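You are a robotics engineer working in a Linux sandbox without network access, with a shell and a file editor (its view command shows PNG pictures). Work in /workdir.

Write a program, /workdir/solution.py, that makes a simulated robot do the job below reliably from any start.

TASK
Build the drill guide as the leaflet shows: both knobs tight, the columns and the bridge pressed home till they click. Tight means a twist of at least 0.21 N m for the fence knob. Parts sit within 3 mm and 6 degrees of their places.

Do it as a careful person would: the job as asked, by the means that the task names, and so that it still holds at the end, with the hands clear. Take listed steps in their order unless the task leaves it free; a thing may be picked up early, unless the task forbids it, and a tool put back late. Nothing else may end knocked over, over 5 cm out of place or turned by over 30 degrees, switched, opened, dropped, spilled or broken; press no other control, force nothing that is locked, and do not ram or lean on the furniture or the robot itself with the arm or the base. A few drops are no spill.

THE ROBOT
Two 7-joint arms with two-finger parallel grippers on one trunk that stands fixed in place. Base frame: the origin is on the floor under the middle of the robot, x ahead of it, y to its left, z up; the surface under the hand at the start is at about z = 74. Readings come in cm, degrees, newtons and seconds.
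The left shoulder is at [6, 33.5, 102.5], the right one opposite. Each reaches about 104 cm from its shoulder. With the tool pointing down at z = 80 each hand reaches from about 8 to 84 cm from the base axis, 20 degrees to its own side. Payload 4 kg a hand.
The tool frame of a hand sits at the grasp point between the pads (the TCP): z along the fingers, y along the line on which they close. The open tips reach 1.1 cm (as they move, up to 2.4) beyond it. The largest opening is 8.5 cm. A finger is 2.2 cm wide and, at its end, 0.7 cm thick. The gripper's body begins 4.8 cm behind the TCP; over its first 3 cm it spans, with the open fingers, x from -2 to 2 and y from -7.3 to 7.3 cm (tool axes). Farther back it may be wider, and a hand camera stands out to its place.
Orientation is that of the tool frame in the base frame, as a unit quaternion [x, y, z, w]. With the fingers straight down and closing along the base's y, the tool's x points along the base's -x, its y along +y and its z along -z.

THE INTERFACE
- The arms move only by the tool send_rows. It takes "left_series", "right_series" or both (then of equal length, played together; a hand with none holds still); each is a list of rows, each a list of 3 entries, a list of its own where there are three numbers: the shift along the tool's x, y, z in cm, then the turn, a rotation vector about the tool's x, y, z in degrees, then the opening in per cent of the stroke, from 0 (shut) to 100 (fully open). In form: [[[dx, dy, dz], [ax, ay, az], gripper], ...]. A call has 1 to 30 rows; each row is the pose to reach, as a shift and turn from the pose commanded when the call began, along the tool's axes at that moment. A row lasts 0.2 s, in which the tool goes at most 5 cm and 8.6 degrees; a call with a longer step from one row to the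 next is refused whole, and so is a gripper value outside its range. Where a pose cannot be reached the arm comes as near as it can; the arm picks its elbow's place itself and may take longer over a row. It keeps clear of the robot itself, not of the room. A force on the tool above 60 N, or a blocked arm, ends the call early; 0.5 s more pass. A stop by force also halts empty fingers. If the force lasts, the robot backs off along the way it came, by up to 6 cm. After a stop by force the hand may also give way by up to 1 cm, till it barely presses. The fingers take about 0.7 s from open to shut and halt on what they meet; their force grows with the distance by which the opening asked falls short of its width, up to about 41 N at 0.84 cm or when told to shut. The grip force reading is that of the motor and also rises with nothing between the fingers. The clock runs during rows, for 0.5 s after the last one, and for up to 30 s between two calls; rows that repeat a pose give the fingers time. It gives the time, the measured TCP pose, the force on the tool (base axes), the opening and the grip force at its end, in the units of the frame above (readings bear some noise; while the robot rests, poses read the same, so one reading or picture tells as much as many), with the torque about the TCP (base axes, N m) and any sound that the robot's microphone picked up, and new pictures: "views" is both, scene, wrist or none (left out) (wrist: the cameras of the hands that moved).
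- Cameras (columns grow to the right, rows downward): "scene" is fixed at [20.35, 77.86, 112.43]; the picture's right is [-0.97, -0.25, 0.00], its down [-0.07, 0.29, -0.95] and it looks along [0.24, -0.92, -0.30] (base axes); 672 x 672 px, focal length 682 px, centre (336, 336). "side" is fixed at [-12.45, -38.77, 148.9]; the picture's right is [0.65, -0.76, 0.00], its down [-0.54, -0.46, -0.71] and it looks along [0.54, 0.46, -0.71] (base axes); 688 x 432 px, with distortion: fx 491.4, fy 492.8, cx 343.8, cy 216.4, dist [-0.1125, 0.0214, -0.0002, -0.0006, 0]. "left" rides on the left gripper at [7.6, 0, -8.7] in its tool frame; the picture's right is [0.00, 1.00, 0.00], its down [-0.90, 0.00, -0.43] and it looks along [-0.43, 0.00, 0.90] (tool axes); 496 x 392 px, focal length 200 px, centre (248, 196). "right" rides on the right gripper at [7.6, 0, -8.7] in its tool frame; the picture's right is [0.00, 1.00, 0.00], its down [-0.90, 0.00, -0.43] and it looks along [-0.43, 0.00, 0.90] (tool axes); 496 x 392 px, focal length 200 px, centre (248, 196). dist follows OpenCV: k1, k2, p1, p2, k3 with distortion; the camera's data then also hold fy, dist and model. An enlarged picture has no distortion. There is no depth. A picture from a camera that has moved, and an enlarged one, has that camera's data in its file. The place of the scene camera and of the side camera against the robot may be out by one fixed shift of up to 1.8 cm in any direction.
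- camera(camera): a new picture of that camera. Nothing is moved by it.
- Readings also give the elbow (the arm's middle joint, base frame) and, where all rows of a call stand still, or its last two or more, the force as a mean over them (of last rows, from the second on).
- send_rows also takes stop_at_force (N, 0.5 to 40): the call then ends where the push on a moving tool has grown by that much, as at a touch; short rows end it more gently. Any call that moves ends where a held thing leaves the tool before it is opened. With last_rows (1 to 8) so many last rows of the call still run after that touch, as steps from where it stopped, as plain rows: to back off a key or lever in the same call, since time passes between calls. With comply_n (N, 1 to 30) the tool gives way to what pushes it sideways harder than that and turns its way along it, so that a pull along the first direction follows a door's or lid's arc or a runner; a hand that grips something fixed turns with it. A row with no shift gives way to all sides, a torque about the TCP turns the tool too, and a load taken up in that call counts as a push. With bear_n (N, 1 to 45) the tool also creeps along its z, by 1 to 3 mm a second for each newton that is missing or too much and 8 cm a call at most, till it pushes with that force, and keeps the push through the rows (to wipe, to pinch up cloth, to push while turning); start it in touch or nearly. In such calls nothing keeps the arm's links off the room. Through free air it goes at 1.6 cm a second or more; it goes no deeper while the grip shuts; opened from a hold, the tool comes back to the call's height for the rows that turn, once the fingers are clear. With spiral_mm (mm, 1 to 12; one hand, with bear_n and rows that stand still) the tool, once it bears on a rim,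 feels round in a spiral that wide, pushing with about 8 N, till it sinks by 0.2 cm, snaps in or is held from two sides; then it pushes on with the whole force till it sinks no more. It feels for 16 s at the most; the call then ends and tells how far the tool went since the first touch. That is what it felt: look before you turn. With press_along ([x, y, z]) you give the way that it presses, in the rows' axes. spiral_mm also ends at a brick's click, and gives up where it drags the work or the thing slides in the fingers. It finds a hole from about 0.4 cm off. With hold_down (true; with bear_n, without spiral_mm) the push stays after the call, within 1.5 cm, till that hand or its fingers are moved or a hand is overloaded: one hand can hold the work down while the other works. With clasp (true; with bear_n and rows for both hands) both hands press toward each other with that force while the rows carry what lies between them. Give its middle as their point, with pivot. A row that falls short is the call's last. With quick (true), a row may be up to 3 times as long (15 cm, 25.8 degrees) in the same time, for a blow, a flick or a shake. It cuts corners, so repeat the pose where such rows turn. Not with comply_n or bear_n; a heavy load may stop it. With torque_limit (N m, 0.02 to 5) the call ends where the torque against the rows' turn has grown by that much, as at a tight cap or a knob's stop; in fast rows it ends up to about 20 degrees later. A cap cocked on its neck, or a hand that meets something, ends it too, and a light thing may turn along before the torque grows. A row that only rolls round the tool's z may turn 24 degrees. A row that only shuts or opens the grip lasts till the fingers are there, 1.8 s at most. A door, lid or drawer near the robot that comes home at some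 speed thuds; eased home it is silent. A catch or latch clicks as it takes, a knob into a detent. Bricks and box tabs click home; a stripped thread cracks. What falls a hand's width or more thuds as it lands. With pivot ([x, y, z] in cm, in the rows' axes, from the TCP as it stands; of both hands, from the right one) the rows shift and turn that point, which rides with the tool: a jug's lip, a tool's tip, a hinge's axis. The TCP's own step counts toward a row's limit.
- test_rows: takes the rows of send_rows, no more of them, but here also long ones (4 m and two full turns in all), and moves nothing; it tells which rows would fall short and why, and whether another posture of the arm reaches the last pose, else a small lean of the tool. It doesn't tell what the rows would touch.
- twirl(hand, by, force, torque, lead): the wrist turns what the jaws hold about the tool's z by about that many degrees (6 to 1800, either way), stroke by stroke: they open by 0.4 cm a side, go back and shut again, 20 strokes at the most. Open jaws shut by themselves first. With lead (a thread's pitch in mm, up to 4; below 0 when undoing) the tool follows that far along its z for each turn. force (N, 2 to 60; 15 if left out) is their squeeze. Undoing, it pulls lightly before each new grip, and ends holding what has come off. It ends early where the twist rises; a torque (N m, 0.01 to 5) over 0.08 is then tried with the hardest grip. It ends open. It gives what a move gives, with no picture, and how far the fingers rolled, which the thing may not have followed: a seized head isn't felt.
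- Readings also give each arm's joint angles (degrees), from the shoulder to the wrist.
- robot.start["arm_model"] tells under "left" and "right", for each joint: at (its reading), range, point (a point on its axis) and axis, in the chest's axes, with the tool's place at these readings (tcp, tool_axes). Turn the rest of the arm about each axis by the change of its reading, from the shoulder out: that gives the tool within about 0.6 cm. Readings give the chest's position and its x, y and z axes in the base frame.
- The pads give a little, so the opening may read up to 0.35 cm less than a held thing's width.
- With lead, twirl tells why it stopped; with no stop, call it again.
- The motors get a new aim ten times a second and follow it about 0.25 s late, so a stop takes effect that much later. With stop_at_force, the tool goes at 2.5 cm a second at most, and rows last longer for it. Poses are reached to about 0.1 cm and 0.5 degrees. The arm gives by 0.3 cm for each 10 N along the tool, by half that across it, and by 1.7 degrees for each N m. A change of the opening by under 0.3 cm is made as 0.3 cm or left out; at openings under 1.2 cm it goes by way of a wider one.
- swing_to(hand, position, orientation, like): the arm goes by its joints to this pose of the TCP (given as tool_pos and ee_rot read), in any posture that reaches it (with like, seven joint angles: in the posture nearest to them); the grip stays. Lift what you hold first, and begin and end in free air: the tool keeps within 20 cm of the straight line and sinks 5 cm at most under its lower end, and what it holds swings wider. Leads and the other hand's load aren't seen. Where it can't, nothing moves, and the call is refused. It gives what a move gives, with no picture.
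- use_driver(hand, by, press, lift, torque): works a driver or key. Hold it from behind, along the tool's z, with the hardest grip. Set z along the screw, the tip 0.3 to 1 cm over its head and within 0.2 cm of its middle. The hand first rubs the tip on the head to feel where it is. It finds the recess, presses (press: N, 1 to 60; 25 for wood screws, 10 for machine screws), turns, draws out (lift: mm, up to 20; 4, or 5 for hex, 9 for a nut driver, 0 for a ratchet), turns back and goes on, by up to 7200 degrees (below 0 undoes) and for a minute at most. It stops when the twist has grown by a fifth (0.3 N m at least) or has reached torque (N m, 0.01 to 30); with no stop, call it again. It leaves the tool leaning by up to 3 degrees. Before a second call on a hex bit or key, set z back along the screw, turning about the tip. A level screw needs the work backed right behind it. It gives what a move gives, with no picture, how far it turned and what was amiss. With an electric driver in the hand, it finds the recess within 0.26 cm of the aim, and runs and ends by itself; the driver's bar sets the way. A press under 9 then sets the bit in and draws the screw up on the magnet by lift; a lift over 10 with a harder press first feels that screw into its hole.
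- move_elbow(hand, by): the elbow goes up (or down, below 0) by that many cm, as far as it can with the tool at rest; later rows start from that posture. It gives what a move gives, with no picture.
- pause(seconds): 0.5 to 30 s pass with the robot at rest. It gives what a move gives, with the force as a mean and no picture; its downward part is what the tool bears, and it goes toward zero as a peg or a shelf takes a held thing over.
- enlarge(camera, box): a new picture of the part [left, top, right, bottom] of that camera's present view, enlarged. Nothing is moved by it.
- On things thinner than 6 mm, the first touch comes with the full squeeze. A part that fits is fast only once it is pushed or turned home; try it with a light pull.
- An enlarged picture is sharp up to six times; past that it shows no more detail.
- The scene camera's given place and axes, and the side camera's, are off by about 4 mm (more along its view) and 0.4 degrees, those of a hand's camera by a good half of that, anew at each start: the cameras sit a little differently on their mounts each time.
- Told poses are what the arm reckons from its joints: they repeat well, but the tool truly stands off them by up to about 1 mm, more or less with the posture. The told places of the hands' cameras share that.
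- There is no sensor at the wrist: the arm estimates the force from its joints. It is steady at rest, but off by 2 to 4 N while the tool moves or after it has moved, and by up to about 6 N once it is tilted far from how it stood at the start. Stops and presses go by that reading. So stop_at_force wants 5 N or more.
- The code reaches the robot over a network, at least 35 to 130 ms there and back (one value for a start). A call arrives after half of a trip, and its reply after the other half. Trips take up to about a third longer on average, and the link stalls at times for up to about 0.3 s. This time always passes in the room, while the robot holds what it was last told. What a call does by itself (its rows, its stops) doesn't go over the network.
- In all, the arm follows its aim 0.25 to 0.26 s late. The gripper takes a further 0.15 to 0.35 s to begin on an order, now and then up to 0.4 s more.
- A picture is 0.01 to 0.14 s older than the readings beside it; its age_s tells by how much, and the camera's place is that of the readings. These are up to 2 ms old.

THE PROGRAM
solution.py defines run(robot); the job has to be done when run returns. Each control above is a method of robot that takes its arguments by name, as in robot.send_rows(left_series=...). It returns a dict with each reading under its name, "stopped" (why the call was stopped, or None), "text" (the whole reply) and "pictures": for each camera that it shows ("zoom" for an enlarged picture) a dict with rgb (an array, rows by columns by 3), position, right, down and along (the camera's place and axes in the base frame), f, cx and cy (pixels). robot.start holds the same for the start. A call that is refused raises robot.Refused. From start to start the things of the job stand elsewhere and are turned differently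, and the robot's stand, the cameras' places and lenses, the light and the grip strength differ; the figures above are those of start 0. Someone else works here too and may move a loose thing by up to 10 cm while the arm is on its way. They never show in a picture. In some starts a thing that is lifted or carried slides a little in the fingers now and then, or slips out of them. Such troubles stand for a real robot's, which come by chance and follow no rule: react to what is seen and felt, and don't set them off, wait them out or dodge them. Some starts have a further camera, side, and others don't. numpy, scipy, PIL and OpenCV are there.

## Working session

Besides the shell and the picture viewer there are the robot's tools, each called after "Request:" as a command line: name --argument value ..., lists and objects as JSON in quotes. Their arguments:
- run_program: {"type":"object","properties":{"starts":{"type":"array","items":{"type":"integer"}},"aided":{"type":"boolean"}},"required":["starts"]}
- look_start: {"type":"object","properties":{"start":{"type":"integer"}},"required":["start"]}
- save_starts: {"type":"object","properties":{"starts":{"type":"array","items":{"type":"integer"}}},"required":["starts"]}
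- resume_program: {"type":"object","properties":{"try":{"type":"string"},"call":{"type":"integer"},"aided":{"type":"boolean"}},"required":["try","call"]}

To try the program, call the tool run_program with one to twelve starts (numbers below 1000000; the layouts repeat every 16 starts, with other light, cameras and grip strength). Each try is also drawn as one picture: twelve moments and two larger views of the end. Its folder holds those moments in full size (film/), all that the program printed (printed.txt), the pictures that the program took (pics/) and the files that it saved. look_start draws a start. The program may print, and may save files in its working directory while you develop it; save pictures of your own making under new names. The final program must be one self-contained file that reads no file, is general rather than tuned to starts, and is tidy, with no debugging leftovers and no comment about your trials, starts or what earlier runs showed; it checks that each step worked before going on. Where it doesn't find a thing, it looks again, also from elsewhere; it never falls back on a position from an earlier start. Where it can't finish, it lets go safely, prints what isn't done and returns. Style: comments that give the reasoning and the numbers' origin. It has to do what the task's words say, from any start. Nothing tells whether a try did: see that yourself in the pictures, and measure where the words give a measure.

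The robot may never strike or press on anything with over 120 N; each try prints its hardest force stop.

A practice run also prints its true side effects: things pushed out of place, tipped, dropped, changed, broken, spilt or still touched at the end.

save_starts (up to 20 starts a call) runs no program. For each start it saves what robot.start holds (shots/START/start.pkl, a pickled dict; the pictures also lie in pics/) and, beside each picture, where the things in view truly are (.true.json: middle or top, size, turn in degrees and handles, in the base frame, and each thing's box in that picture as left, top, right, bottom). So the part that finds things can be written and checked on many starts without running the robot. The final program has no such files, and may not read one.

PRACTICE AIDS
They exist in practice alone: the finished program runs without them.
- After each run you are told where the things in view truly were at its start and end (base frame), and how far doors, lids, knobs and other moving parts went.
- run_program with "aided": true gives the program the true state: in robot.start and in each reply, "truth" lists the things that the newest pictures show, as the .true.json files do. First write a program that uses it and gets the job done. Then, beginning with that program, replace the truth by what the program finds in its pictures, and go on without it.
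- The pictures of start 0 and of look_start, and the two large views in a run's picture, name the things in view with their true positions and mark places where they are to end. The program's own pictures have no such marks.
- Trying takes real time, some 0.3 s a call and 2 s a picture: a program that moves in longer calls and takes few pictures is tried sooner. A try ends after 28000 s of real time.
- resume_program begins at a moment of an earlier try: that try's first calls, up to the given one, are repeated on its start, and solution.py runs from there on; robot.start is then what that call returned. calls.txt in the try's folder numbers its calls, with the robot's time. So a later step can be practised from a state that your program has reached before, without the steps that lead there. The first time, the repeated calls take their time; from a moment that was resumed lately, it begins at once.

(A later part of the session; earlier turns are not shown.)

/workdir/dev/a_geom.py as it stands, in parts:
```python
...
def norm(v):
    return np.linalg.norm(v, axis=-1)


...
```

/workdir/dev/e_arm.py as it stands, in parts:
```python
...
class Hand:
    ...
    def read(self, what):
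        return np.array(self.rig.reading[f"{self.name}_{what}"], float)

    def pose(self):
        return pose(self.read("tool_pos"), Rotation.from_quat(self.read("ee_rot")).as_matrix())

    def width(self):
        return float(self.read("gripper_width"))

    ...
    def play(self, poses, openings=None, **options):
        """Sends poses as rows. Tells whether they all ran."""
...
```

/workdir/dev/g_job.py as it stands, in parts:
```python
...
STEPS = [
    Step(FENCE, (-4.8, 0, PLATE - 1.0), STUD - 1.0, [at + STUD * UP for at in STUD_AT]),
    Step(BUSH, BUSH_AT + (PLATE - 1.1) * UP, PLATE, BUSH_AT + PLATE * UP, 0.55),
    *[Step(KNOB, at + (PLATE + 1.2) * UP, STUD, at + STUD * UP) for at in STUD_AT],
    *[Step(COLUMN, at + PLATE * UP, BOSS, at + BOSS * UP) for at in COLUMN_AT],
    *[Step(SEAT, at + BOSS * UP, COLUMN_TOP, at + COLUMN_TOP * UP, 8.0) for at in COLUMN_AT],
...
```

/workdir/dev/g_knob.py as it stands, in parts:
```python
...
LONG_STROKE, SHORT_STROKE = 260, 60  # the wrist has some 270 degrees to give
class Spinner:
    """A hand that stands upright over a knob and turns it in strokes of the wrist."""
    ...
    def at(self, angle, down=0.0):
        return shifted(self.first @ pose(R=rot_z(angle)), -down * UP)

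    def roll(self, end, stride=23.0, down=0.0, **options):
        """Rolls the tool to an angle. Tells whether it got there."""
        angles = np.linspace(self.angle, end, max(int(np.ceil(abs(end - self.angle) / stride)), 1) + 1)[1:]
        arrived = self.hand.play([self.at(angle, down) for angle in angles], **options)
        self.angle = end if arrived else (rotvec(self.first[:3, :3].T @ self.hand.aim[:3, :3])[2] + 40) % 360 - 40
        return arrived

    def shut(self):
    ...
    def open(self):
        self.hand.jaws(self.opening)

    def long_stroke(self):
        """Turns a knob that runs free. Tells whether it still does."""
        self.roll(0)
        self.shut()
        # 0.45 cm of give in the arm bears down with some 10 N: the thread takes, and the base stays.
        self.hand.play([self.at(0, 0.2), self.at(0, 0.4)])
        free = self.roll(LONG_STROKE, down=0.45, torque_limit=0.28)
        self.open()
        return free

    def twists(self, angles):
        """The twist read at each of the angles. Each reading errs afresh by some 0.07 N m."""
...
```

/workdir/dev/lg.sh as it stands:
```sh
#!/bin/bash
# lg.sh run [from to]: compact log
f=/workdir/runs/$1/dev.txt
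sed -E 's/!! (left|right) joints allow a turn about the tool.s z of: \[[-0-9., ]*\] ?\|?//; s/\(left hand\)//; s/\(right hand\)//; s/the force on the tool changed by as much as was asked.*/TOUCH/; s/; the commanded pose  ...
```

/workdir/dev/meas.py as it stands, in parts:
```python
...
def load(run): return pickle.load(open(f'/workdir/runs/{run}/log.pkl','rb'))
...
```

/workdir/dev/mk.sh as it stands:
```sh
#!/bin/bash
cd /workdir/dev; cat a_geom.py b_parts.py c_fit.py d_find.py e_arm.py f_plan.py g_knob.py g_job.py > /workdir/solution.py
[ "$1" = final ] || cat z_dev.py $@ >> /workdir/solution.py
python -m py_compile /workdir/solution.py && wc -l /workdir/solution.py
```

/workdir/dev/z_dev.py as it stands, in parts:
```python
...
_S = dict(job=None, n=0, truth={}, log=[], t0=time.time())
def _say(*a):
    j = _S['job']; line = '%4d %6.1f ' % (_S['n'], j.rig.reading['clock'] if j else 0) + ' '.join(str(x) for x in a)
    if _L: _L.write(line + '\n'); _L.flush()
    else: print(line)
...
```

```bash
cd /workdir; tail -22 runs/019_start29/solution.py; sed -E 's/hand //; s/ base / /' runs/019_start29/printed.txt | cut -c1-110 | head -100
```

```text
    def save(s,name='log.pkl'): pickle.dump(s.log,open(name,'wb'))

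def run(robot):
    p=P(robot); p.g['right']=3.64/8.5*100
    def kn(tag):
        r=p.r; T=r.get('truth') or []; q,R=p.pose('right')
        k=min([t for t in T if t['name']=='fence knob'],key=lambda t:np.linalg.norm(t['centre'][:2]-q[:2])); b=[t for t in T if t['name']=='guide base'][0]
        ex=[l for l in r['text'].split('\n') if l.startswith(('heard','stopped'))]
        print(tag,'hand %.1f'%np.degrees(np.arctan2(R[1,0],R[0,0])),'Mz',r['right_moment'][2],'F',r['right_force'],'w',r['right_gripper_width'],'rel',k['yaw']-b['yaw'],'base',b['centre'][:2],b['yaw'],'LF',r['left_force'][2],*ex)
    R=Rot.from_euler('x',-25,degrees=True).as_matrix()@tool(90)
    tip=np.array([47.9,4.4,76.4]); at=tip-2.4*R[:,2]+[0,0,.3]
    p.move('left',[44,20,100],tool(90),g=0); p.move('left',at+[0,3,10],R); p.move('left',at+[0,0,1],hold=1)
    p.move('left',at-[0,0,1],v=.15,stop_at_force=6)
    p.move('left',hold=9,bear_n=20,hold_down=True,press_along=[float(v) for v in R.T@[0,0,-1]])
    q,R0=p.cmd['right']; q=np.array([48.1,-6.5,80.6])
    for k in range(3): p.move('right',q,R0@Rz(k%2*2),quiet=True); kn('idle')
    for stroke in range(3):
        p.move('right',q,R0,quiet=True,hold=1); kn('idle')
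        p.move('right',g=0,quiet=True); kn('grip')
        for a in range(3,64,3):
            p.move('right',q,R0@Rz(a),quiet=True); kn(a)
        p.move('right',g=43,quiet=True); kn('open')
305.7 l [-8, 19, -36, 96, 12, 68, 59] [44.02, 19.99, 100.0] F [-1.6, -1.0, -1.6] M [0.17, -0.27, -0.03] w 0.0 
307.6 l [-12, 37, -42, 103, 1, 37, 67] [47.91, 8.38, 88.97] F [0.3, -0.8, -1.3] M [-0.06, -0.02, 0.1] w 0.0 28
309.3 l [-4, 47, -36, 105, 5, 24, 65] [47.9, 5.44, 79.91] F [-0.8, -1.5, -1.8] M [-0.04, -0.34, 0.18] w 0.0 28
311.6 l [-4, 48, -35, 105, 5, 23, 65] [47.93, 5.38, 79.19] F [1.0, -2.0, -2.1] M [0.31, 0.09, 0.07] w 0.0 25.0
314.2 l [-4, 48, -35, 106, 5, 22, 65] [47.96, 5.41, 78.95] F [-3.5, -0.6, 19.3] M [0.6, 0.0, 0.22] w 0.0 24.6 
idle -174.8 Mz 0.27 F [-0.3, 0.7, -0.3] w 3.64 rel 39.0 [52.4, -3.1] -90.0 LF 19.1
idle -176.7 Mz 0.11 F [-1.6, 0.4, -0.7] w 3.64 rel 39.0 [52.4, -3.1] -90.0 LF 19.2
idle -175.0 Mz 0.19 F [-1.8, -1.4, -0.4] w 3.64 rel 39.0 [52.4, -3.1] -90.0 LF 19.2
idle -175.0 Mz 0.19 F [-1.6, -1.2, -0.7] w 3.64 rel 39.0 [52.4, -3.1] -90.0 LF 19.3
grip -175.0 Mz 0.05 F [-1.4, -4.0, 0.0] w 2.88 rel 39.0 [52.4, -3.1] -90.0 LF 19.1
3 -177.5 Mz 0.1 F [-2.0, -4.2, 2.0] w 2.88 rel 37.0 [52.4, -3.1] -90.0 LF 19.2
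6 179.5 Mz 0.2 F [-2.2, -3.1, 0.7] w 2.88 rel 34.0 [52.4, -3.1] -90.0 LF 19.1
9 176.4 Mz 0.15 F [-1.8, -2.4, 0.9] w 2.88 rel 31.0 [52.4, -3.1] -90.0 LF 19.1
12 173.5 Mz 0.32 F [-2.1, -3.5, 1.0] w 2.88 rel 28.0 [52.4, -3.1] -90.0 LF 19.0
15 170.4 Mz 0.27 F [-1.6, -3.1, 2.5] w 2.88 rel 24.0 [52.4, -3.1] -90.0 LF 19.2
18 167.6 Mz 0.27 F [-1.3, -3.7, 1.8] w 2.88 rel 22.0 [52.4, -3.1] -90.0 LF 19.2
21 164.6 Mz 0.18 F [-0.9, -3.7, 2.4] w 2.88 rel 19.0 [52.4, -3.1] -90.0 LF 19.1
24 161.6 Mz 0.28 F [-0.7, -3.5, 2.8] w 2.88 rel 16.0 [52.4, -3.1] -90.0 LF 18.9
27 158.6 Mz 0.3 F [-2.0, -3.1, 2.2] w 2.88 rel 13.0 [52.4, -3.1] -90.0 LF 19.5
30 155.8 Mz 0.28 F [-1.1, -3.9, 2.4] w 2.88 rel 10.0 [52.4, -3.1] -90.0 LF 19.0
33 153.0 Mz 0.26 F [-2.0, -4.3, 1.4] w 2.88 rel 8.0 [52.4, -3.1] -90.0 LF 19.4
36 150.0 Mz 0.38 F [-1.8, -4.0, 1.7] w 2.88 rel 5.0 [52.4, -3.1] -90.0 LF 19.1
39 146.8 Mz 0.37 F [-0.1, -4.7, 1.3] w 2.88 rel 5.0 [52.4, -3.1] -90.0 LF 19.2
42 143.5 Mz 0.51 F [-1.7, -3.1, -0.1] w 2.88 rel 5.0 [52.4, -3.1] -90.0 LF 19.1
45 140.5 Mz 0.35 F [-2.4, -2.8, -0.8] w 2.88 rel 5.0 [52.4, -3.1] -90.0 LF 19.3
48 137.5 Mz 0.39 F [-2.0, -1.6, -1.0] w 2.83 rel 4.0 [52.4, -3.1] -90.0 LF 19.4
51 134.4 Mz 0.1 F [-1.0, -0.8, -1.0] w 2.81 rel 4.0 [52.4, -3.1] -90.0 LF 19.0
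54 131.8 Mz 0.42 F [-1.2, -1.3, 0.4] w 2.76 rel 4.0 [52.4, -3.1] -90.0 LF 19.1
57 128.7 Mz 0.53 F [-0.5, 0.6, -0.2] w 2.76 rel 2.0 [52.4, -3.1] -90.0 LF 19.3
60 126.0 Mz 0.57 F [0.1, 1.2, 0.7] w 2.76 rel 0.0 [52.4, -3.1] -90.0 LF 19.3
63 123.1 Mz 0.55 F [-3.1, -2.8, 0.2] w 2.76 rel -3.0 [52.4, -3.1] -90.0 LF 19.2
open 122.2 Mz 0.06 F [-1.1, -0.9, -1.0] w 3.67 rel -3.0 [52.4, -3.1] -90.0 LF 18.9
idle -175.0 Mz 0.23 F [-0.8, -0.1, -0.1] w 3.67 rel -3.0 [52.4, -3.1] -90.0 LF 18.9
grip -175.0 Mz 0.25 F [-1.4, -2.3, 1.2] w 2.88 rel -3.0 [52.4, -3.1] -90.0 LF 19.1
3 -177.3 Mz 0.35 F [-1.0, -4.7, 2.7] w 2.88 rel -5.0 [52.4, -3.1] -90.0 LF 19.1
6 179.8 Mz 0.3 F [-1.1, -3.8, 1.9] w 2.88 rel -8.0 [52.4, -3.1] -90.0 LF 19.0
9 177.1 Mz 0.53 F [-1.6, -4.6, 0.9] w 2.88 rel -9.0 [52.4, -3.1] -90.0 LF 19.3
12 173.8 Mz 0.34 F [0.4, -3.5, 1.5] w 2.88 rel -12.0 [52.4, -3.1] -90.0 LF 19.2
15 170.8 Mz 0.26 F [-0.7, -3.0, 0.8] w 2.88 rel -15.0 [52.4, -3.1] -90.0 LF 19.5
18 167.7 Mz 0.35 F [-1.8, -4.1, 2.1] w 2.88 rel -18.0 [52.4, -3.1] -90.0 LF 19.2
21 164.9 Mz 0.3 F [-1.5, -4.4, 3.2] w 2.88 rel -21.0 [52.4, -3.1] -90.0 LF 19.1
24 161.7 Mz 0.36 F [-0.3, -2.5, 1.5] w 2.88 rel -24.0 [52.4, -3.1] -90.0 LF 19.0
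27 158.9 Mz 0.33 F [-1.5, -3.3, 3.5] w 2.88 rel -27.0 [52.4, -3.1] -90.0 LF 19.4
30 155.8 Mz 0.44 F [-2.4, -3.9, 3.1] w 2.88 rel -30.0 [52.4, -3.1] -90.0 LF 18.9
33 152.8 Mz 0.37 F [-1.7, -3.7, 3.1] w 2.88 rel -33.0 [52.4, -3.1] -90.0 LF 19.2
36 150.0 Mz 0.46 F [-1.5, -4.0, 1.8] w 2.88 rel -35.0 [52.4, -3.1] -90.0 LF 19.3
39 146.9 Mz 0.36 F [-1.1, -4.6, 0.5] w 2.88 rel -37.0 [52.4, -3.1] -90.0 LF 19.1
42 143.7 Mz 0.4 F [-1.9, -4.1, 1.3] w 2.88 rel -37.0 [52.4, -3.1] -90.0 LF 18.6
45 140.8 Mz 0.52 F [-2.0, -3.0, 0.6] w 2.88 rel -38.0 [52.4, -3.1] -90.0 LF 18.9
48 137.5 Mz 0.3 F [0.1, -2.3, 0.3] w 2.88 rel -39.0 [52.4, -3.1] -90.0 LF 19.0
51 134.7 Mz 0.32 F [-0.6, -3.5, 0.0] w 2.88 rel -40.0 [52.4, -3.1] -90.0 LF 18.9
54 131.8 Mz 0.26 F [-2.0, -3.9, 1.6] w 2.88 rel -40.0 [52.4, -3.1] -90.0 LF 18.7
57 128.8 Mz 0.2 F [-1.9, -4.5, 0.1] w 2.83 rel -41.0 [52.4, -3.1] -90.0 LF 18.8
60 125.4 Mz 0.15 F [-0.5, -2.1, 0.0] w 2.81 rel -41.0 [52.4, -3.1] -90.0 LF 19.3
63 122.6 Mz 0.32 F [-2.1, -1.4, -0.6] w 2.76 rel -41.0 [52.4, -3.1] -90.0 LF 19.1
open 121.8 Mz 0.13 F [-0.5, 0.0, 0.4] w 3.67 rel -41.0 [52.4, -3.1] -90.0 LF 19.0
idle -174.7 Mz 0.21 F [-0.4, 0.5, -0.5] w 3.67 rel -41.0 [52.4, -3.1] -90.0 LF 19.0
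grip -174.8 Mz 0.22 F [-1.6, -1.8, 0.4] w 2.83 rel -41.0 [52.4, -3.1] -90.0 LF 18.9
3 -177.3 Mz 0.46 F [-1.3, -3.5, 1.6] w 2.83 rel -43.0 [52.4, -3.2] -91.0 LF 18.9
6 -179.9 Mz 0.59 F [-1.0, -3.6, 2.1] w 2.83 rel -45.0 [52.4, -3.2] -91.0 LF 18.9
9 176.6 Mz 0.45 F [-1.0, -2.0, 1.2] w 2.83 rel -47.0 [52.4, -3.2] -91.0 LF 18.8
12 173.9 Mz 0.51 F [-1.1, -3.1, 2.3] w 2.88 rel -48.0 [52.3, -3.2] -91.0 LF 18.9
15 170.7 Mz 0.44 F [-0.9, -4.5, 1.1] w 2.88 rel -49.0 [52.3, -3.2] -91.0 LF 18.8
18 167.7 Mz 0.45 F [-2.1, -3.5, 0.9] w 2.88 rel -50.0 [52.3, -3.2] -91.0 LF 18.9
21 164.5 Mz 0.5 F [-2.5, -5.4, 1.0] w 2.88 rel -52.0 [52.3, -3.2] -91.0 LF 19.7
24 161.6 Mz 0.46 F [0.4, -5.1, 0.9] w 2.88 rel -52.0 [52.3, -3.2] -91.0 LF 18.8
27 158.6 Mz 0.47 F [-0.6, -4.3, 1.3] w 2.88 rel -53.0 [52.3, -3.2] -91.0 LF 19.1
30 155.9 Mz 0.38 F [-2.8, -4.2, 1.1] w 2.88 rel -53.0 [52.3, -3.2] -91.0 LF 18.6
33 152.3 Mz 0.35 F [-0.8, -4.9, 0.1] w 2.83 rel -53.0 [52.3, -3.2] -91.0 LF 19.0
36 149.3 Mz 0.38 F [-3.1, -4.0, 1.3] w 2.83 rel -54.0 [52.3, -3.2] -91.0 LF 19.1
39 146.6 Mz 0.23 F [-3.2, -3.6, 0.9] w 2.81 rel -54.0 [52.3, -3.2] -91.0 LF 18.7
42 143.9 Mz 0.32 F [-4.0, -4.8, 1.4] w 2.76 rel -54.0 [52.3, -3.2] -91.0 LF 18.7
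45 141.0 Mz 0.57 F [-4.1, -4.1, 2.8] w 2.76 rel -56.0 [52.3, -3.2] -91.0 LF 18.8
48 138.2 Mz 0.53 F [-4.0, -5.3, 2.2] w 2.76 rel -58.0 [52.3, -3.2] -91.0 LF 18.7
51 135.1 Mz 0.72 F [-3.5, -4.9, 1.4] w 2.76 rel -61.0 [52.3, -3.2] -91.0 LF 18.6
54 131.8 Mz 0.45 F [-3.1, -4.2, 1.9] w 2.76 rel -64.0 [52.3, -3.2] -91.0 LF 18.6
57 129.1 Mz 0.4 F [-2.9, -4.5, 1.0] w 2.76 rel -66.0 [52.3, -3.2] -91.0 LF 20.8
60 126.0 Mz 0.57 F [-3.8, -4.0, 0.7] w 2.76 rel -69.0 [52.3, -3.2] -91.0 LF 20.7
63 123.2 Mz 0.52 F [-3.7, -5.4, 0.5] w 2.76 rel -72.0 [52.3, -3.2] -91.0 LF 20.7
open 122.9 Mz -0.02 F [-1.3, -0.6, -1.4] w 3.67 rel -72.0 [52.3, -3.2] -91.0 LF 20.7
```

```bash
cd /workdir/dev; python - <<'E'
import re
s=open('g_knob.py').read()
s=s.replace("""        free = self.roll(LONG_STROKE, down=0.45, torque_limit=0.28)
        self.open()
        return free""","""        free = self.roll(LONG_STROKE, down=0.45, torque_limit=0.28)
        self.open()
        self.hand.play([self.at(self.angle)])
        return free""")
open('g_knob.py','w').write(s)
E
cat > x_nofence.py <<'E'

STEPS[:] = STEPS[2:3]
def _finish(self, start):
    for _ in range(5):
        idle = self.twists(start + np.linspace(0.8, 0, 5) * SHORT_STROKE); self.shut(); L = []
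        for a in np.arange(3, 61, 3):
            self.roll(start + a); T = _S['log'][-1][2]['truth']; p = self.hand.pose()[:3, 3]
            k = min([t for t in T if t['name'] == 'fence knob'], key=lambda t: norm(t['centre'] - p)); b = [t for t in T if t['name'] == 'guide base'][0]
            L.append((100 * (self.hand.read('moment')[2] - np.mean(idle)), (k['yaw'] - b['yaw']) % 360, 100 * self.hand.width()))
        for row in np.array(L).T: _say('CURVE', *['%4d' % round(v) for v in row], k['centre'][2])
        self.open()
    raise SystemError('enough')
Spinner.finish = _finish
E
./mk.sh x_nofence.py
```

```text
2201 /workdir/solution.py
```

Request:
run_program --starts '[41,29]' --aided true

```text
start 41: the program ran to its end; ended at 393 s after 270 calls; force stops 0; side effects: none; picture: runs/024_start41/film.png
truly, at the start (base frame, cm): drill bush middle [35.8, 31.1, 75.1], turned -92.0 degrees; edge fence middle [37.6, -3.0, 76.5], turned -90.0 degrees; spring seat middle [45.2, 25.9, 75.7], turned -27.0 degrees; return spring middle [54.2, 19.0, 78.2], turned 11.0 degrees; spring seat middle [41.6, 16.2, 75.7], turned 118.0 degrees; return spring middle [50.0, 21.1, 78.2], turned -179.0 degrees; guide carriage middle [62.9, -23.9, 80.6], turned -5.0 degrees; depth stop middle [63.3, -16.6, 78.2], turned 82.0 degrees; stop ring middle [64.1, 10.5, 75.8], turned -135.0 degrees; fence knob middle [67.1, 6.5, 75.4], turned -80.0 degrees; guide column middle [61.5, 22.0, 83.5], turned 90.0 degrees; fence knob middle [34.9, -26.0, 76.2], turned -96.0 degrees; guide column middle [61.5, 15.5, 83.5], turned 90.0 degrees; top bridge middle [48.8, -23.0, 76.0], turned -90.0 degrees; blue work t-shirt middle [54.9, 40.7, 79.0], its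 own corners (two of the hem, then the upper outer ends) [[50.6, 30.8, 74.6], [52.4, 34.0, 74.5], [58.9, 31.0, 77.4], [57.4, 31.0, 74.8]], the middle of its top edge [57.0, 46.6, 82.2], 12% lying open; grey laundry tub middle [55.5, 41.0, 78.2], turned -90.0 degrees
truly, at the end (base frame, cm): drill bush middle [35.8, 31.1, 75.1], turned -92.0 degrees; edge fence middle [37.7, -3.0, 76.5], turned -90.0 degrees; spring seat middle [45.3, 25.9, 75.7], turned -27.0 degrees; return spring middle [54.3, 19.0, 78.2], turned 11.0 degrees; spring seat middle [41.7, 16.2, 75.7], turned 118.0 degrees; return spring middle [50.1, 21.1, 78.2], turned -179.0 degrees; guide carriage middle [63.0, -24.0, 80.6], turned -5.0 degrees; depth stop middle [63.4, -16.7, 78.2], turned 82.0 degrees; stop ring middle [64.2, 10.4, 75.8], turned -135.0 degrees; fence knob middle [48.0, -6.0, 78.6], turned -35.0 degrees; guide column middle [61.6, 21.9, 83.5], turned 90.0 degrees; fence knob middle [35.0, -26.0, 76.2], turned -96.0 degrees; guide column middle [61.6, 15.4, 83.5], turned 90.0 degrees; top bridge middle [48.9, -23.1, 76.0], turned -90.0 degrees; guide parts board middle [49.1, -3.0, 78.0], turned -90.0 degrees; guide base middle [52.5, -2.8, 77.1], turned -94.0 degrees
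Traceback (most recent call last):
  File "solution.py", line 2184, in run
    try: _run(_Rec(robot))
         ~~~~^^^^^^^^^^^^^
  File "solution.py", line 2078, in run
    job.build()
    ~~~~~~~~~^^
  File "solution.py", line 2067, in build
    self.do(step)
    ~~~~~~~^^^^^^
  File "solution.py", line 2134, in g
    try: r = f(*a, **k)
             ~^^^^^^^^^
  File "solution.py", line 2041, in do
    self.tighten(step)
    ~~~~~~~~~~~~^^^^^^
  File "solution.py", line 2134, in g
    try: r = f(*a, **k)
             ~^^^^^^^^^
  File "solution.py", line 1971, in tighten
    spinner.finish(start)
    ~~~~~~~~~~~~~~^^^^^^^
  File "solution.py", line 2200, in _finish
    raise SystemError('enough')
SystemError: enough

start 29: the program ran to its end; ended at 368 s after 253 calls; force stops 0; side effects: none; picture: runs/024_start29/film.png
truly, at the start (base frame, cm): drill bush middle [54.5, 11.4, 76.3], turned -71.0 degrees; edge fence middle [37.6, -3.0, 76.5], turned -90.0 degrees; spring seat middle [57.4, 17.6, 75.7], turned 30.0 degrees; return spring middle [53.5, 22.0, 78.2], turned -90.0 degrees; spring seat middle [63.5, -1.6, 75.7], turned 154.0 degrees; return spring middle [49.5, 15.9, 78.2], turned 175.0 degrees; guide carriage middle [63.8, -15.0, 80.6], turned -99.0 degrees; depth stop middle [42.9, -22.1, 78.2], turned -12.0 degrees; stop ring middle [41.5, 23.0, 75.8], turned 92.0 degrees; fence knob middle [34.0, -21.8, 76.2], turned 91.0 degrees; guide column middle [61.5, 22.0, 83.5], turned 90.0 degrees; fence knob middle [34.7, -12.7, 76.2], turned -114.0 degrees; guide column middle [61.5, 15.5, 83.5], turned 90.0 degrees; top bridge middle [48.8, -23.0, 76.0], turned -90.0 degrees; guide base middle [52.5, -3.0, 77.1],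 turned -90.0 degrees; guide parts board middle [49.0, -3.0, 78.0], turned -90.0 degrees
truly, at the end (base frame, cm): drill bush middle [54.6, 11.3, 76.3], turned -71.0 degrees; edge fence middle [37.7, -3.0, 76.5], turned -90.0 degrees; spring seat middle [57.5, 17.5, 75.7], turned 30.0 degrees; return spring middle [53.7, 21.9, 78.2], turned -90.0 degrees; spring seat middle [63.6, -1.7, 75.7], turned 154.0 degrees; return spring middle [49.6, 15.9, 78.2], turned 175.0 degrees; guide carriage middle [63.9, -15.1, 80.6], turned -99.0 degrees; depth stop middle [43.0, -22.1, 78.2], turned -12.0 degrees; stop ring middle [41.7, 23.0, 75.8], turned 92.0 degrees; fence knob middle [34.1, -21.8, 76.2], turned 90.0 degrees; guide column middle [61.6, 21.9, 83.5], turned 90.0 degrees; fence knob middle [47.3, -5.7, 78.6], turned -19.0 degrees; guide column middle [61.6, 15.4, 83.5], turned 90.0 degrees; top bridge middle [48.9, -23.1, 76.0], turned -90.0 degrees; guide parts board middle [49.1, -3.0, 78.0], turned -90.0 degrees; guide base middle [51.9, -2.6, 77.1], turned -96.0 degrees
Traceback (most recent call last):
  File "solution.py", line 2184, in run
    try: _run(_Rec(robot))
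         ~~~~^^^^^^^^^^^^^
  File "solution.py", line 2078, in run
    job.build()
    ~~~~~~~~~^^
  File "solution.py", line 2067, in build
    self.do(step)
    ~~~~~~~^^^^^^
  File "solution.py", line 2134, in g
    try: r = f(*a, **k)
             ~^^^^^^^^^
  File "solution.py", line 2041, in do
    self.tighten(step)
    ~~~~~~~~~~~~^^^^^^
  File "solution.py", line 2134, in g
    try: r = f(*a, **k)
             ~^^^^^^^^^
  File "solution.py", line 1971, in tighten
    spinner.finish(start)
    ~~~~~~~~~~~~~~^^^^^^^
  File "solution.py", line 2200, in _finish
    raise SystemError('enough')
SystemError: enough
```

```bash
cd /workdir; for s in 41 29; do echo == $s; dev/lg.sh 024_start$s | grep -E "heard|TROUBLE|torque_limit" | cut -c1-110; grep -E "CURVE|TW" runs/024_start$s/dev.txt | cut -c13-140 | sed 's/twists //' ; done
```

```text
== 41
 82 161.9 . r 12 {'torque_limit': 0.28} [-4.21 -3.52 5.56] F [-6.8, 1.9, 7.4] Mz 0.11 w 2.77 38.6 [65, 54, 60,
 88 175.3 . r 12 {'torque_limit': 0.28} [-4.2 -3.53 5.47] F [-5.3, 0.0, 5.9] Mz 0.06 w 2.81 36.3 [67, 57, 65, 
 94 188.5 . r 12 {'torque_limit': 0.28} [-4.18 -3.5 5.55] F [-5.9, 0.6, 4.6] Mz -0.11 w 2.84 38.0 [66, 55, 61,
 100 201.7 . r 12 {'torque_limit': 0.28} [-4.2 -3.48 5.51] F [-3.7, -0.3, 6.0] Mz -0.15 w 2.88 38.3 [63, 51, 5
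 106 215.0 . r 12 {'torque_limit': 0.28} [-4.2 -3.51 5.51] F [-3.7, 0.8, 6.0] Mz -0.02 w 2.84 38.0 [62, 51, 53
 112 228.8 . r 12 {'torque_limit': 0.28} [-4.19 -3.53 5.54] F [-3.5, -1.1, 6.8] Mz -0.04 w 2.77 29.9 [67, 57, 
 118 241.7 . r 12 {'torque_limit': 0.28} [-4.18 -3.51 5.5 ] F [-4.5, 0.7, 5.4] Mz -0.03 w 2.81 35.8 [66, 55, 6
 124 255.5 . r 12 {'torque_limit': 0.28} [-4.19 -3.51 5.51] F [-5.1, 1.3, 5.7] Mz -0.01 w 2.84 38.3 [66, 55, 6
TW -0.04 [-0.03 -0.01 -0.04 -0.1  -0.04] rel 150.0 [52.6, -3.0] -90.0 
CURVE    4    0    1    8   -9  -17  -10   -3   -1   -4   -1   -3   -2   -8  -14  -10   -1  -10   -8   -8 78.6
CURVE  147  144  141  138  135  132  129  125  123  119  116  113  110  107  104  101   98   95   92   89 78.6
CURVE  281  281  281  281  281  281  281  281  281  281  281  281  281  281  281  277  277  277  277  277 78.6
TW -0.07 [-0.03 -0.03 -0.16 -0.06 -0.07] rel 89.0 [52.7, -3.0] -90.0 
CURVE    0    6    1    8   17   17   25   27   27   25   19   15   15    3    6    3   40   53   55   37 78.6
CURVE   86   83   80   77   74   71   68   66   62   59   59   59   59   59   59   59   59   59   59   59 78.6
CURVE  288  288  288  288  288  288  288  288  288  288  288  288  288  288  284  281  277  277  281  284 78.6
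TW -0.04 [-0.04 -0.06 -0.09  0.06 -0.05] rel 59.0 [52.6, -3.0] -91.0 
CURVE   31   24   15   18   19   34   64   55   44   57   53   34   27   21   15   17   -1   18   45   59 78.6
CURVE   59   59   59   59   59   59   59   59   59   59   59   59   59   59   60   60   60   59   59   59 78.6
CURVE  288  288  284  281  281  277  281  284  284  288  288  288  288  288  288  284  281  277  277  281 78.6
TW -0.01 [-0.08  0.07  0.08 -0.03 -0.09] rel 59.0 [52.5, -2.8] -93.0 
CURVE   33   18    7   13    7   11   29   40   46   49   36   23   16   20   20   19    0   11   38   46 78.6
CURVE   59   59   59   59   59   59   59   59   59   59   59   59   59   59   59   59   59   59   59   59 78.6
CURVE  288  288  288  284  281  277  277  281  284  288  288  288  288  288  288  284  281  277  277  281 78.6
TW 0.01 [-0.03  0.    0.02  0.1  -0.05] rel 59.0 [52.5, -2.8] -94.0 
CURVE   26   13   12   -6   -6    4   29   55   52   49   35   38   32   23   16   24   -2    1   37   52 78.6
CURVE   59   59   59   59   59   59   59   59   59   59   59   59   59   59   59   59   59   59   59   59 78.6
CURVE  288  288  288  284  281  281  277  281  284  284  288  288  288  288  288  284  281  277  277  281 78.6
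== 29
 65 131.2 . r 12 {'torque_limit': 0.28} [-4.48 -3.42 5.54] F [-2.9, -1.9, 7.8] Mz 0.11 w 2.88 34.0 [68, 57, 65
 71 144.4 . r 12 {'torque_limit': 0.28} [-4.51 -3.37 5.53] F [-5.1, -0.3, 6.6] Mz 0.2 w 2.83 34.5 [66, 54, 60,
 77 157.1 . r 12 {'torque_limit': 0.28} [-4.5 -3.47 5.54] F [-4.6, -1.1, 7.6] Mz 0.15 w 2.76 34.7 [67, 56, 64,
 83 169.9 . r 12 {'torque_limit': 0.28} [-4.51 -3.41 5.51] F [-3.8, -1.7, 7.0] Mz 0.18 w 2.81 34.7 [65, 53, 57
 89 182.8 . r 12 {'torque_limit': 0.28} [-4.54 -3.36 5.55] F [-2.5, 0.0, 6.1] Mz 0.18 w 2.88 34.6 [66, 54, 61,
 95 195.7 . r 12 {'torque_limit': 0.28} [-4.54 -3.34 5.54] F [-1.5, 2.2, 6.9] Mz 0.18 w 2.88 34.2 [64, 51, 55,
 101 208.8 . r 12 {'torque_limit': 0.28} [-4.55 -3.36 5.47] F [-2.8, -1.2, 6.9] Mz 0.15 w 2.83 35.0 [67, 56, 6
 107 221.8 . r 12 {'torque_limit': 0.28} [-4.55 -3.39 5.54] F [-4.1, -0.6, 8.2] Mz 0.19 w 2.76 35.0 [62, 50, 5
TW 0.10 [0.05 0.07 0.08 0.11 0.18] rel 159.0 [52.3, -2.9] -91.0 
CURVE    1   -1   -7   -1    5   -4   -2   20    9   14   12    8    7   -4   11    5    7   10    4   12 78.6
CURVE  156  153  151  147  145  141  138  135  133  129  126  123  120  118  114  111  108  105  103  100 78.6
CURVE  288  288  288  288  288  288  288  288  288  288  288  288  288  288  288  288  288  288  288  288 78.6
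TW 0.10 [ 0.23  0.12  0.1   0.07 -0.02] rel 100.0 [52.4, -3.0] -91.0 
CURVE   22   17   11   28   22   22   21   12    7   25   21   25   48   61   48   52   50   33   38   38 78.6
CURVE   97   94   91   88   85   83   83   83   83   83   80   77   77   77   77   76   76   77   77   77 78.6
CURVE  288  288  288  288  288  288  283  283  281  276  276  276  276  281  283  283  288  288  288  288 78.6
TW 0.13 [0.09 0.16 0.16 0.13 0.11] rel 77.0 [52.2, -2.8] -94.0 
CURVE   23   62   58   36   39   41   39   35   28   19   17   22   56   60   59   49   55   45   33   32 78.6
CURVE   77   77   77   77   77   77   77   77   77   77   77   77   77   77   77   77   77   77   77   77 78.6
CURVE  276  281  283  283  288  288  288  288  288  283  281  281  276  281  283  283  288  288  288  288 78.6
TW 0.12 [0.15 0.12 0.11 0.01 0.2 ] rel 77.0 [52.1, -2.7] -95.0 
CURVE   38   66   60   55   43   37   34   26   24   13    8    6   42   62   62   66   51   57   49   46 78.6
CURVE   77   77   77   77   77   77   77   77   77   77   77   77   77   77   77   77   77   77   77   77 78.6
CURVE  276  276  281  283  288  288  288  288  288  283  283  281  276  276  281  283  288  288  288  288 78.6
TW 0.09 [0.11 0.   0.19 0.05 0.09] rel 77.0 [52.0, -2.7] -96.0 
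CURVE   15   42   52   61   47   35   42   40   28   30   17    7   29   47   75   58   42   44   41   25 78.6
CURVE   77   77   77   77   77   77   77   77   77   77   77   77   77   77   77   77   77   77   77   77 78.6
CURVE  276  276  281  283  288  288  288  288  288  288  283  281  276  276  281  283  283  288  288  283 78.6
```

```bash
cd /workdir; cat > dev/turns.py <<'E'
import pickle,sys,numpy as np
from scipy.spatial.transform import Rotation
for run in sys.argv[1:]:
  s,L=pickle.load(open('/workdir/runs/%s/log.pkl'%run,'rb')); print('==',run)
  st={}; ph={}
  for i,(n,k,r) in enumerate(L):
    if isinstance(r,str) or n!='send_rows': continue
    T=r.get('truth') or []; b=[t for t in T if t['name']=='guide base']
    h='left' if 'left_series' in k else 'right'; turn=k[h+'_series'][-1][1][2]
    if not b: continue
    b=b[0]; a=np.radians(b['yaw']+90); R=np.array([[np.cos(a),np.sin(a)],[-np.sin(a),np.cos(a)]])
    for t in T:
      if t['name']!='fence knob': continue
      q=R@(np.array(t['centre'][:2])-b['centre'][:2])
      if abs(q[0]+4.3)<.3 and abs(abs(q[1])-3.5)<.3 and t['centre'][2]<79.35:
        key=int(np.sign(q[1])); rel=t['yaw']-b['yaw']
        if key not in st: st[key]=dict(rel=rel,tot=0,log=[],first=rel%360)
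        e=st[key]; big=k.get('torque_limit') and len(k[h+'_series'])>8 and not r['stopped']
        d=(e['rel']-rel+(30 if big else 180))%360-(30 if big else 180)
        e['tot']+=d; e['rel']=rel
        if abs(d)>0.5 and (big or not e['log'] or e['tot']>=e['log'][-1][0]+8): e['log'].append((e['tot'],t['centre'][2]))
  for key,e in st.items(): print(key,'first',e['first'],'final',e['tot'],' '.join('%d(%s)'%(a,str(z)[1:]) for a,z in e['log']))
E
python dev/turns.py 024_start41 024_start29 021_start41 021_start39 021_start35 018_start26 018_start29 018_start30
```

```text
== 024_start41
-1 first 59.0 final 2160.0 260(9.2) 516(9.1) 774(9.0) 1034(9.0) 1295(8.9) 1555(8.8) 1811(8.7) 2069(8.7) 2078(8.7) 2087(8.7) 2096(8.7) 2106(8.7) 2115(8.6) 2124(8.6) 2133(8.6) 2142(8.6) 2151(8.6) 2160(8.6)
== 024_start29
-1 first 78.0 final 2161.0 -1(9.2) 259(9.2) 519(9.1) 780(9.0) 1039(9.0) 1298(8.9) 1558(8.8) 1819(8.7) 2079(8.7) 2087(8.7) 2097(8.7) 2105(8.7) 2115(8.6) 2124(8.6) 2133(8.6) 2141(8.6) 2150(8.6) 2158(8.6)
== 021_start41
-1 first 179.0 final 2204.0 262(9.2) 523(9.1) 780(9.0) 1038(9.0) 1297(8.9) 1558(8.8) 1821(8.7) 2078(8.7) 2093(8.7) 2108(8.6) 2123(8.6) 2138(8.6) 2153(8.6) 2167(8.6) 2177(8.6) 2189(8.6) 2200(8.6)
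1 first 3.0 final 2205.0 261(9.2) 520(9.1) 778(9.0) 1038(9.0) 1298(8.9) 1560(8.8) 1819(8.7) 2079(8.7) 2094(8.7) 2108(8.6) 2116(8.6) 2131(8.6) 2139(8.6) 2152(8.6) 2166(8.6) 2179(8.6) 2190(8.6) 2198(8.6)
== 021_start39
-1 first 177.0 final 2205.0 260(9.2) 521(9.1) 778(9.0) 1037(9.0) 1297(8.9) 1557(8.8) 1818(8.7) 2073(8.7) 2081(8.7) 2096(8.7) 2111(8.6) 2126(8.6) 2134(8.6) 2149(8.6) 2163(8.6) 2171(8.6) 2179(8.6) 2187(8.6) 2196(8.6) 2205(8.6) 2205(8.6)
1 first 4.0 final 2205.0 258(9.2) 519(9.1) 779(9.0) 1036(9.0) 1295(8.9) 1555(8.8) 1815(8.7) 2075(8.7) 2083(8.7) 2098(8.7) 2113(8.6) 2128(8.6) 2142(8.6) 2150(8.6) 2165(8.6) 2180(8.6) 2193(8.6) 2202(8.6)
== 021_start35
-1 first 191.0 final 2203.0 259(9.2) 521(9.1) 784(9.0) 1043(9.0) 1296(8.9) 1339(8.9) 1347(8.9) 1362(8.9) 1370(8.9) 1384(8.9) 1392(8.8) 1400(8.8) 1415(8.8) 1430(8.8) 1445(8.8) 1453(8.8) 1468(8.8) 1482(8.8) 1490(8.8) 1504(8.8) 1512(8.8) 1520(8.8) 1528(8.8) 1543(8.8) 1558(8.8) 1573(8.8) 1588(8.8) 1603(8.8) 1617(8.8) 1625(8.8) 1633(8.8) 1647(8.8) 1655(8.8) 1670(8.8) 1685(8.8) 1699(8.8) 1708(8.8) 1723(8.8) 1738(8.8) 1746(8.8) 1761(8.7) 1776(8.7) 1791(8.7) 1806(8.7) 1821(8.7) 1836(8.7) 1851(8.7) 1866(8.7) 1881(8.7) 1896(8.7) 1911(8.7) 1926(8.7) 1941(8.7) 1949(8.7) 1964(8.7) 1972(8.7) 1986(8.7) 1994(8.7) 2002(8.7) 2017(8.7) 2032(8.7) 2047(8.7) 2061(8.7) 2069(8.7) 2077(8.7) 2092(8.7) 2107(8.6) 2122(8.6) 2130(8.6) 2144(8.6) 2152(8.6) 2167(8.6) 2181(8.6) 2190(8.6) 2198(8.6) 2203(8.6) 2204(8.6)
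1 first 146.0 final 2208.0 259(9.2) 519(9.1) 781(9.0) 1038(9.0) 1295(8.9) 1554(8.8) 1813(8.7) 2077(8.7) 2089(8.7) 2104(8.7) 2119(8.6) 2134(8.6) 2149(8.6) 2163(8.6) 2171(8.6) 2185(8.6) 2197(8.6) 2205(8.6)
== 018_start26
-1 first 196.0 final 2195.0 270(9.2) 540(9.1) 810(9.0) 1079(8.9) 1349(8.9) 1619(8.8) 1888(8.7) 2158(8.6) 2184(8.6) 2195(8.6)
1 first 140.0 final 2191.0 270(9.2) 538(9.1) 808(9.0) 1075(8.9) 1345(8.9) 1614(8.8) 1885(8.7) 2154(8.6) 2177(8.6) 2185(8.6)
== 018_start29
-1 first 33.0 final 2195.0 271(9.2) 539(9.1) 809(9.0) 1076(8.9) 1346(8.9) 1615(8.8) 1884(8.7) 2154(8.6) 2184(8.6) 2193(8.6)
1 first 256.0 final 2195.0 271(9.2) 540(9.1) 811(9.0) 1080(8.9) 1351(8.9) 1620(8.8) 1890(8.7) 2160(8.6) 2188(8.6) 2196(8.6)
== 018_start30
-1 first 44.0 final 2188.0 269(9.2) 542(9.1) 811(9.0) 1083(8.9) 1352(8.9) 1623(8.8) 1892(8.7) 2163(8.6) 2178(8.6) 2188(8.6)
1 first 178.0 final 2194.0 272(9.2) 537(9.1) 808(9.0) 1072(8.9) 1342(8.9) 1612(8.8) 1881(8.7) 2151(8.6) 2187(8.6)
```

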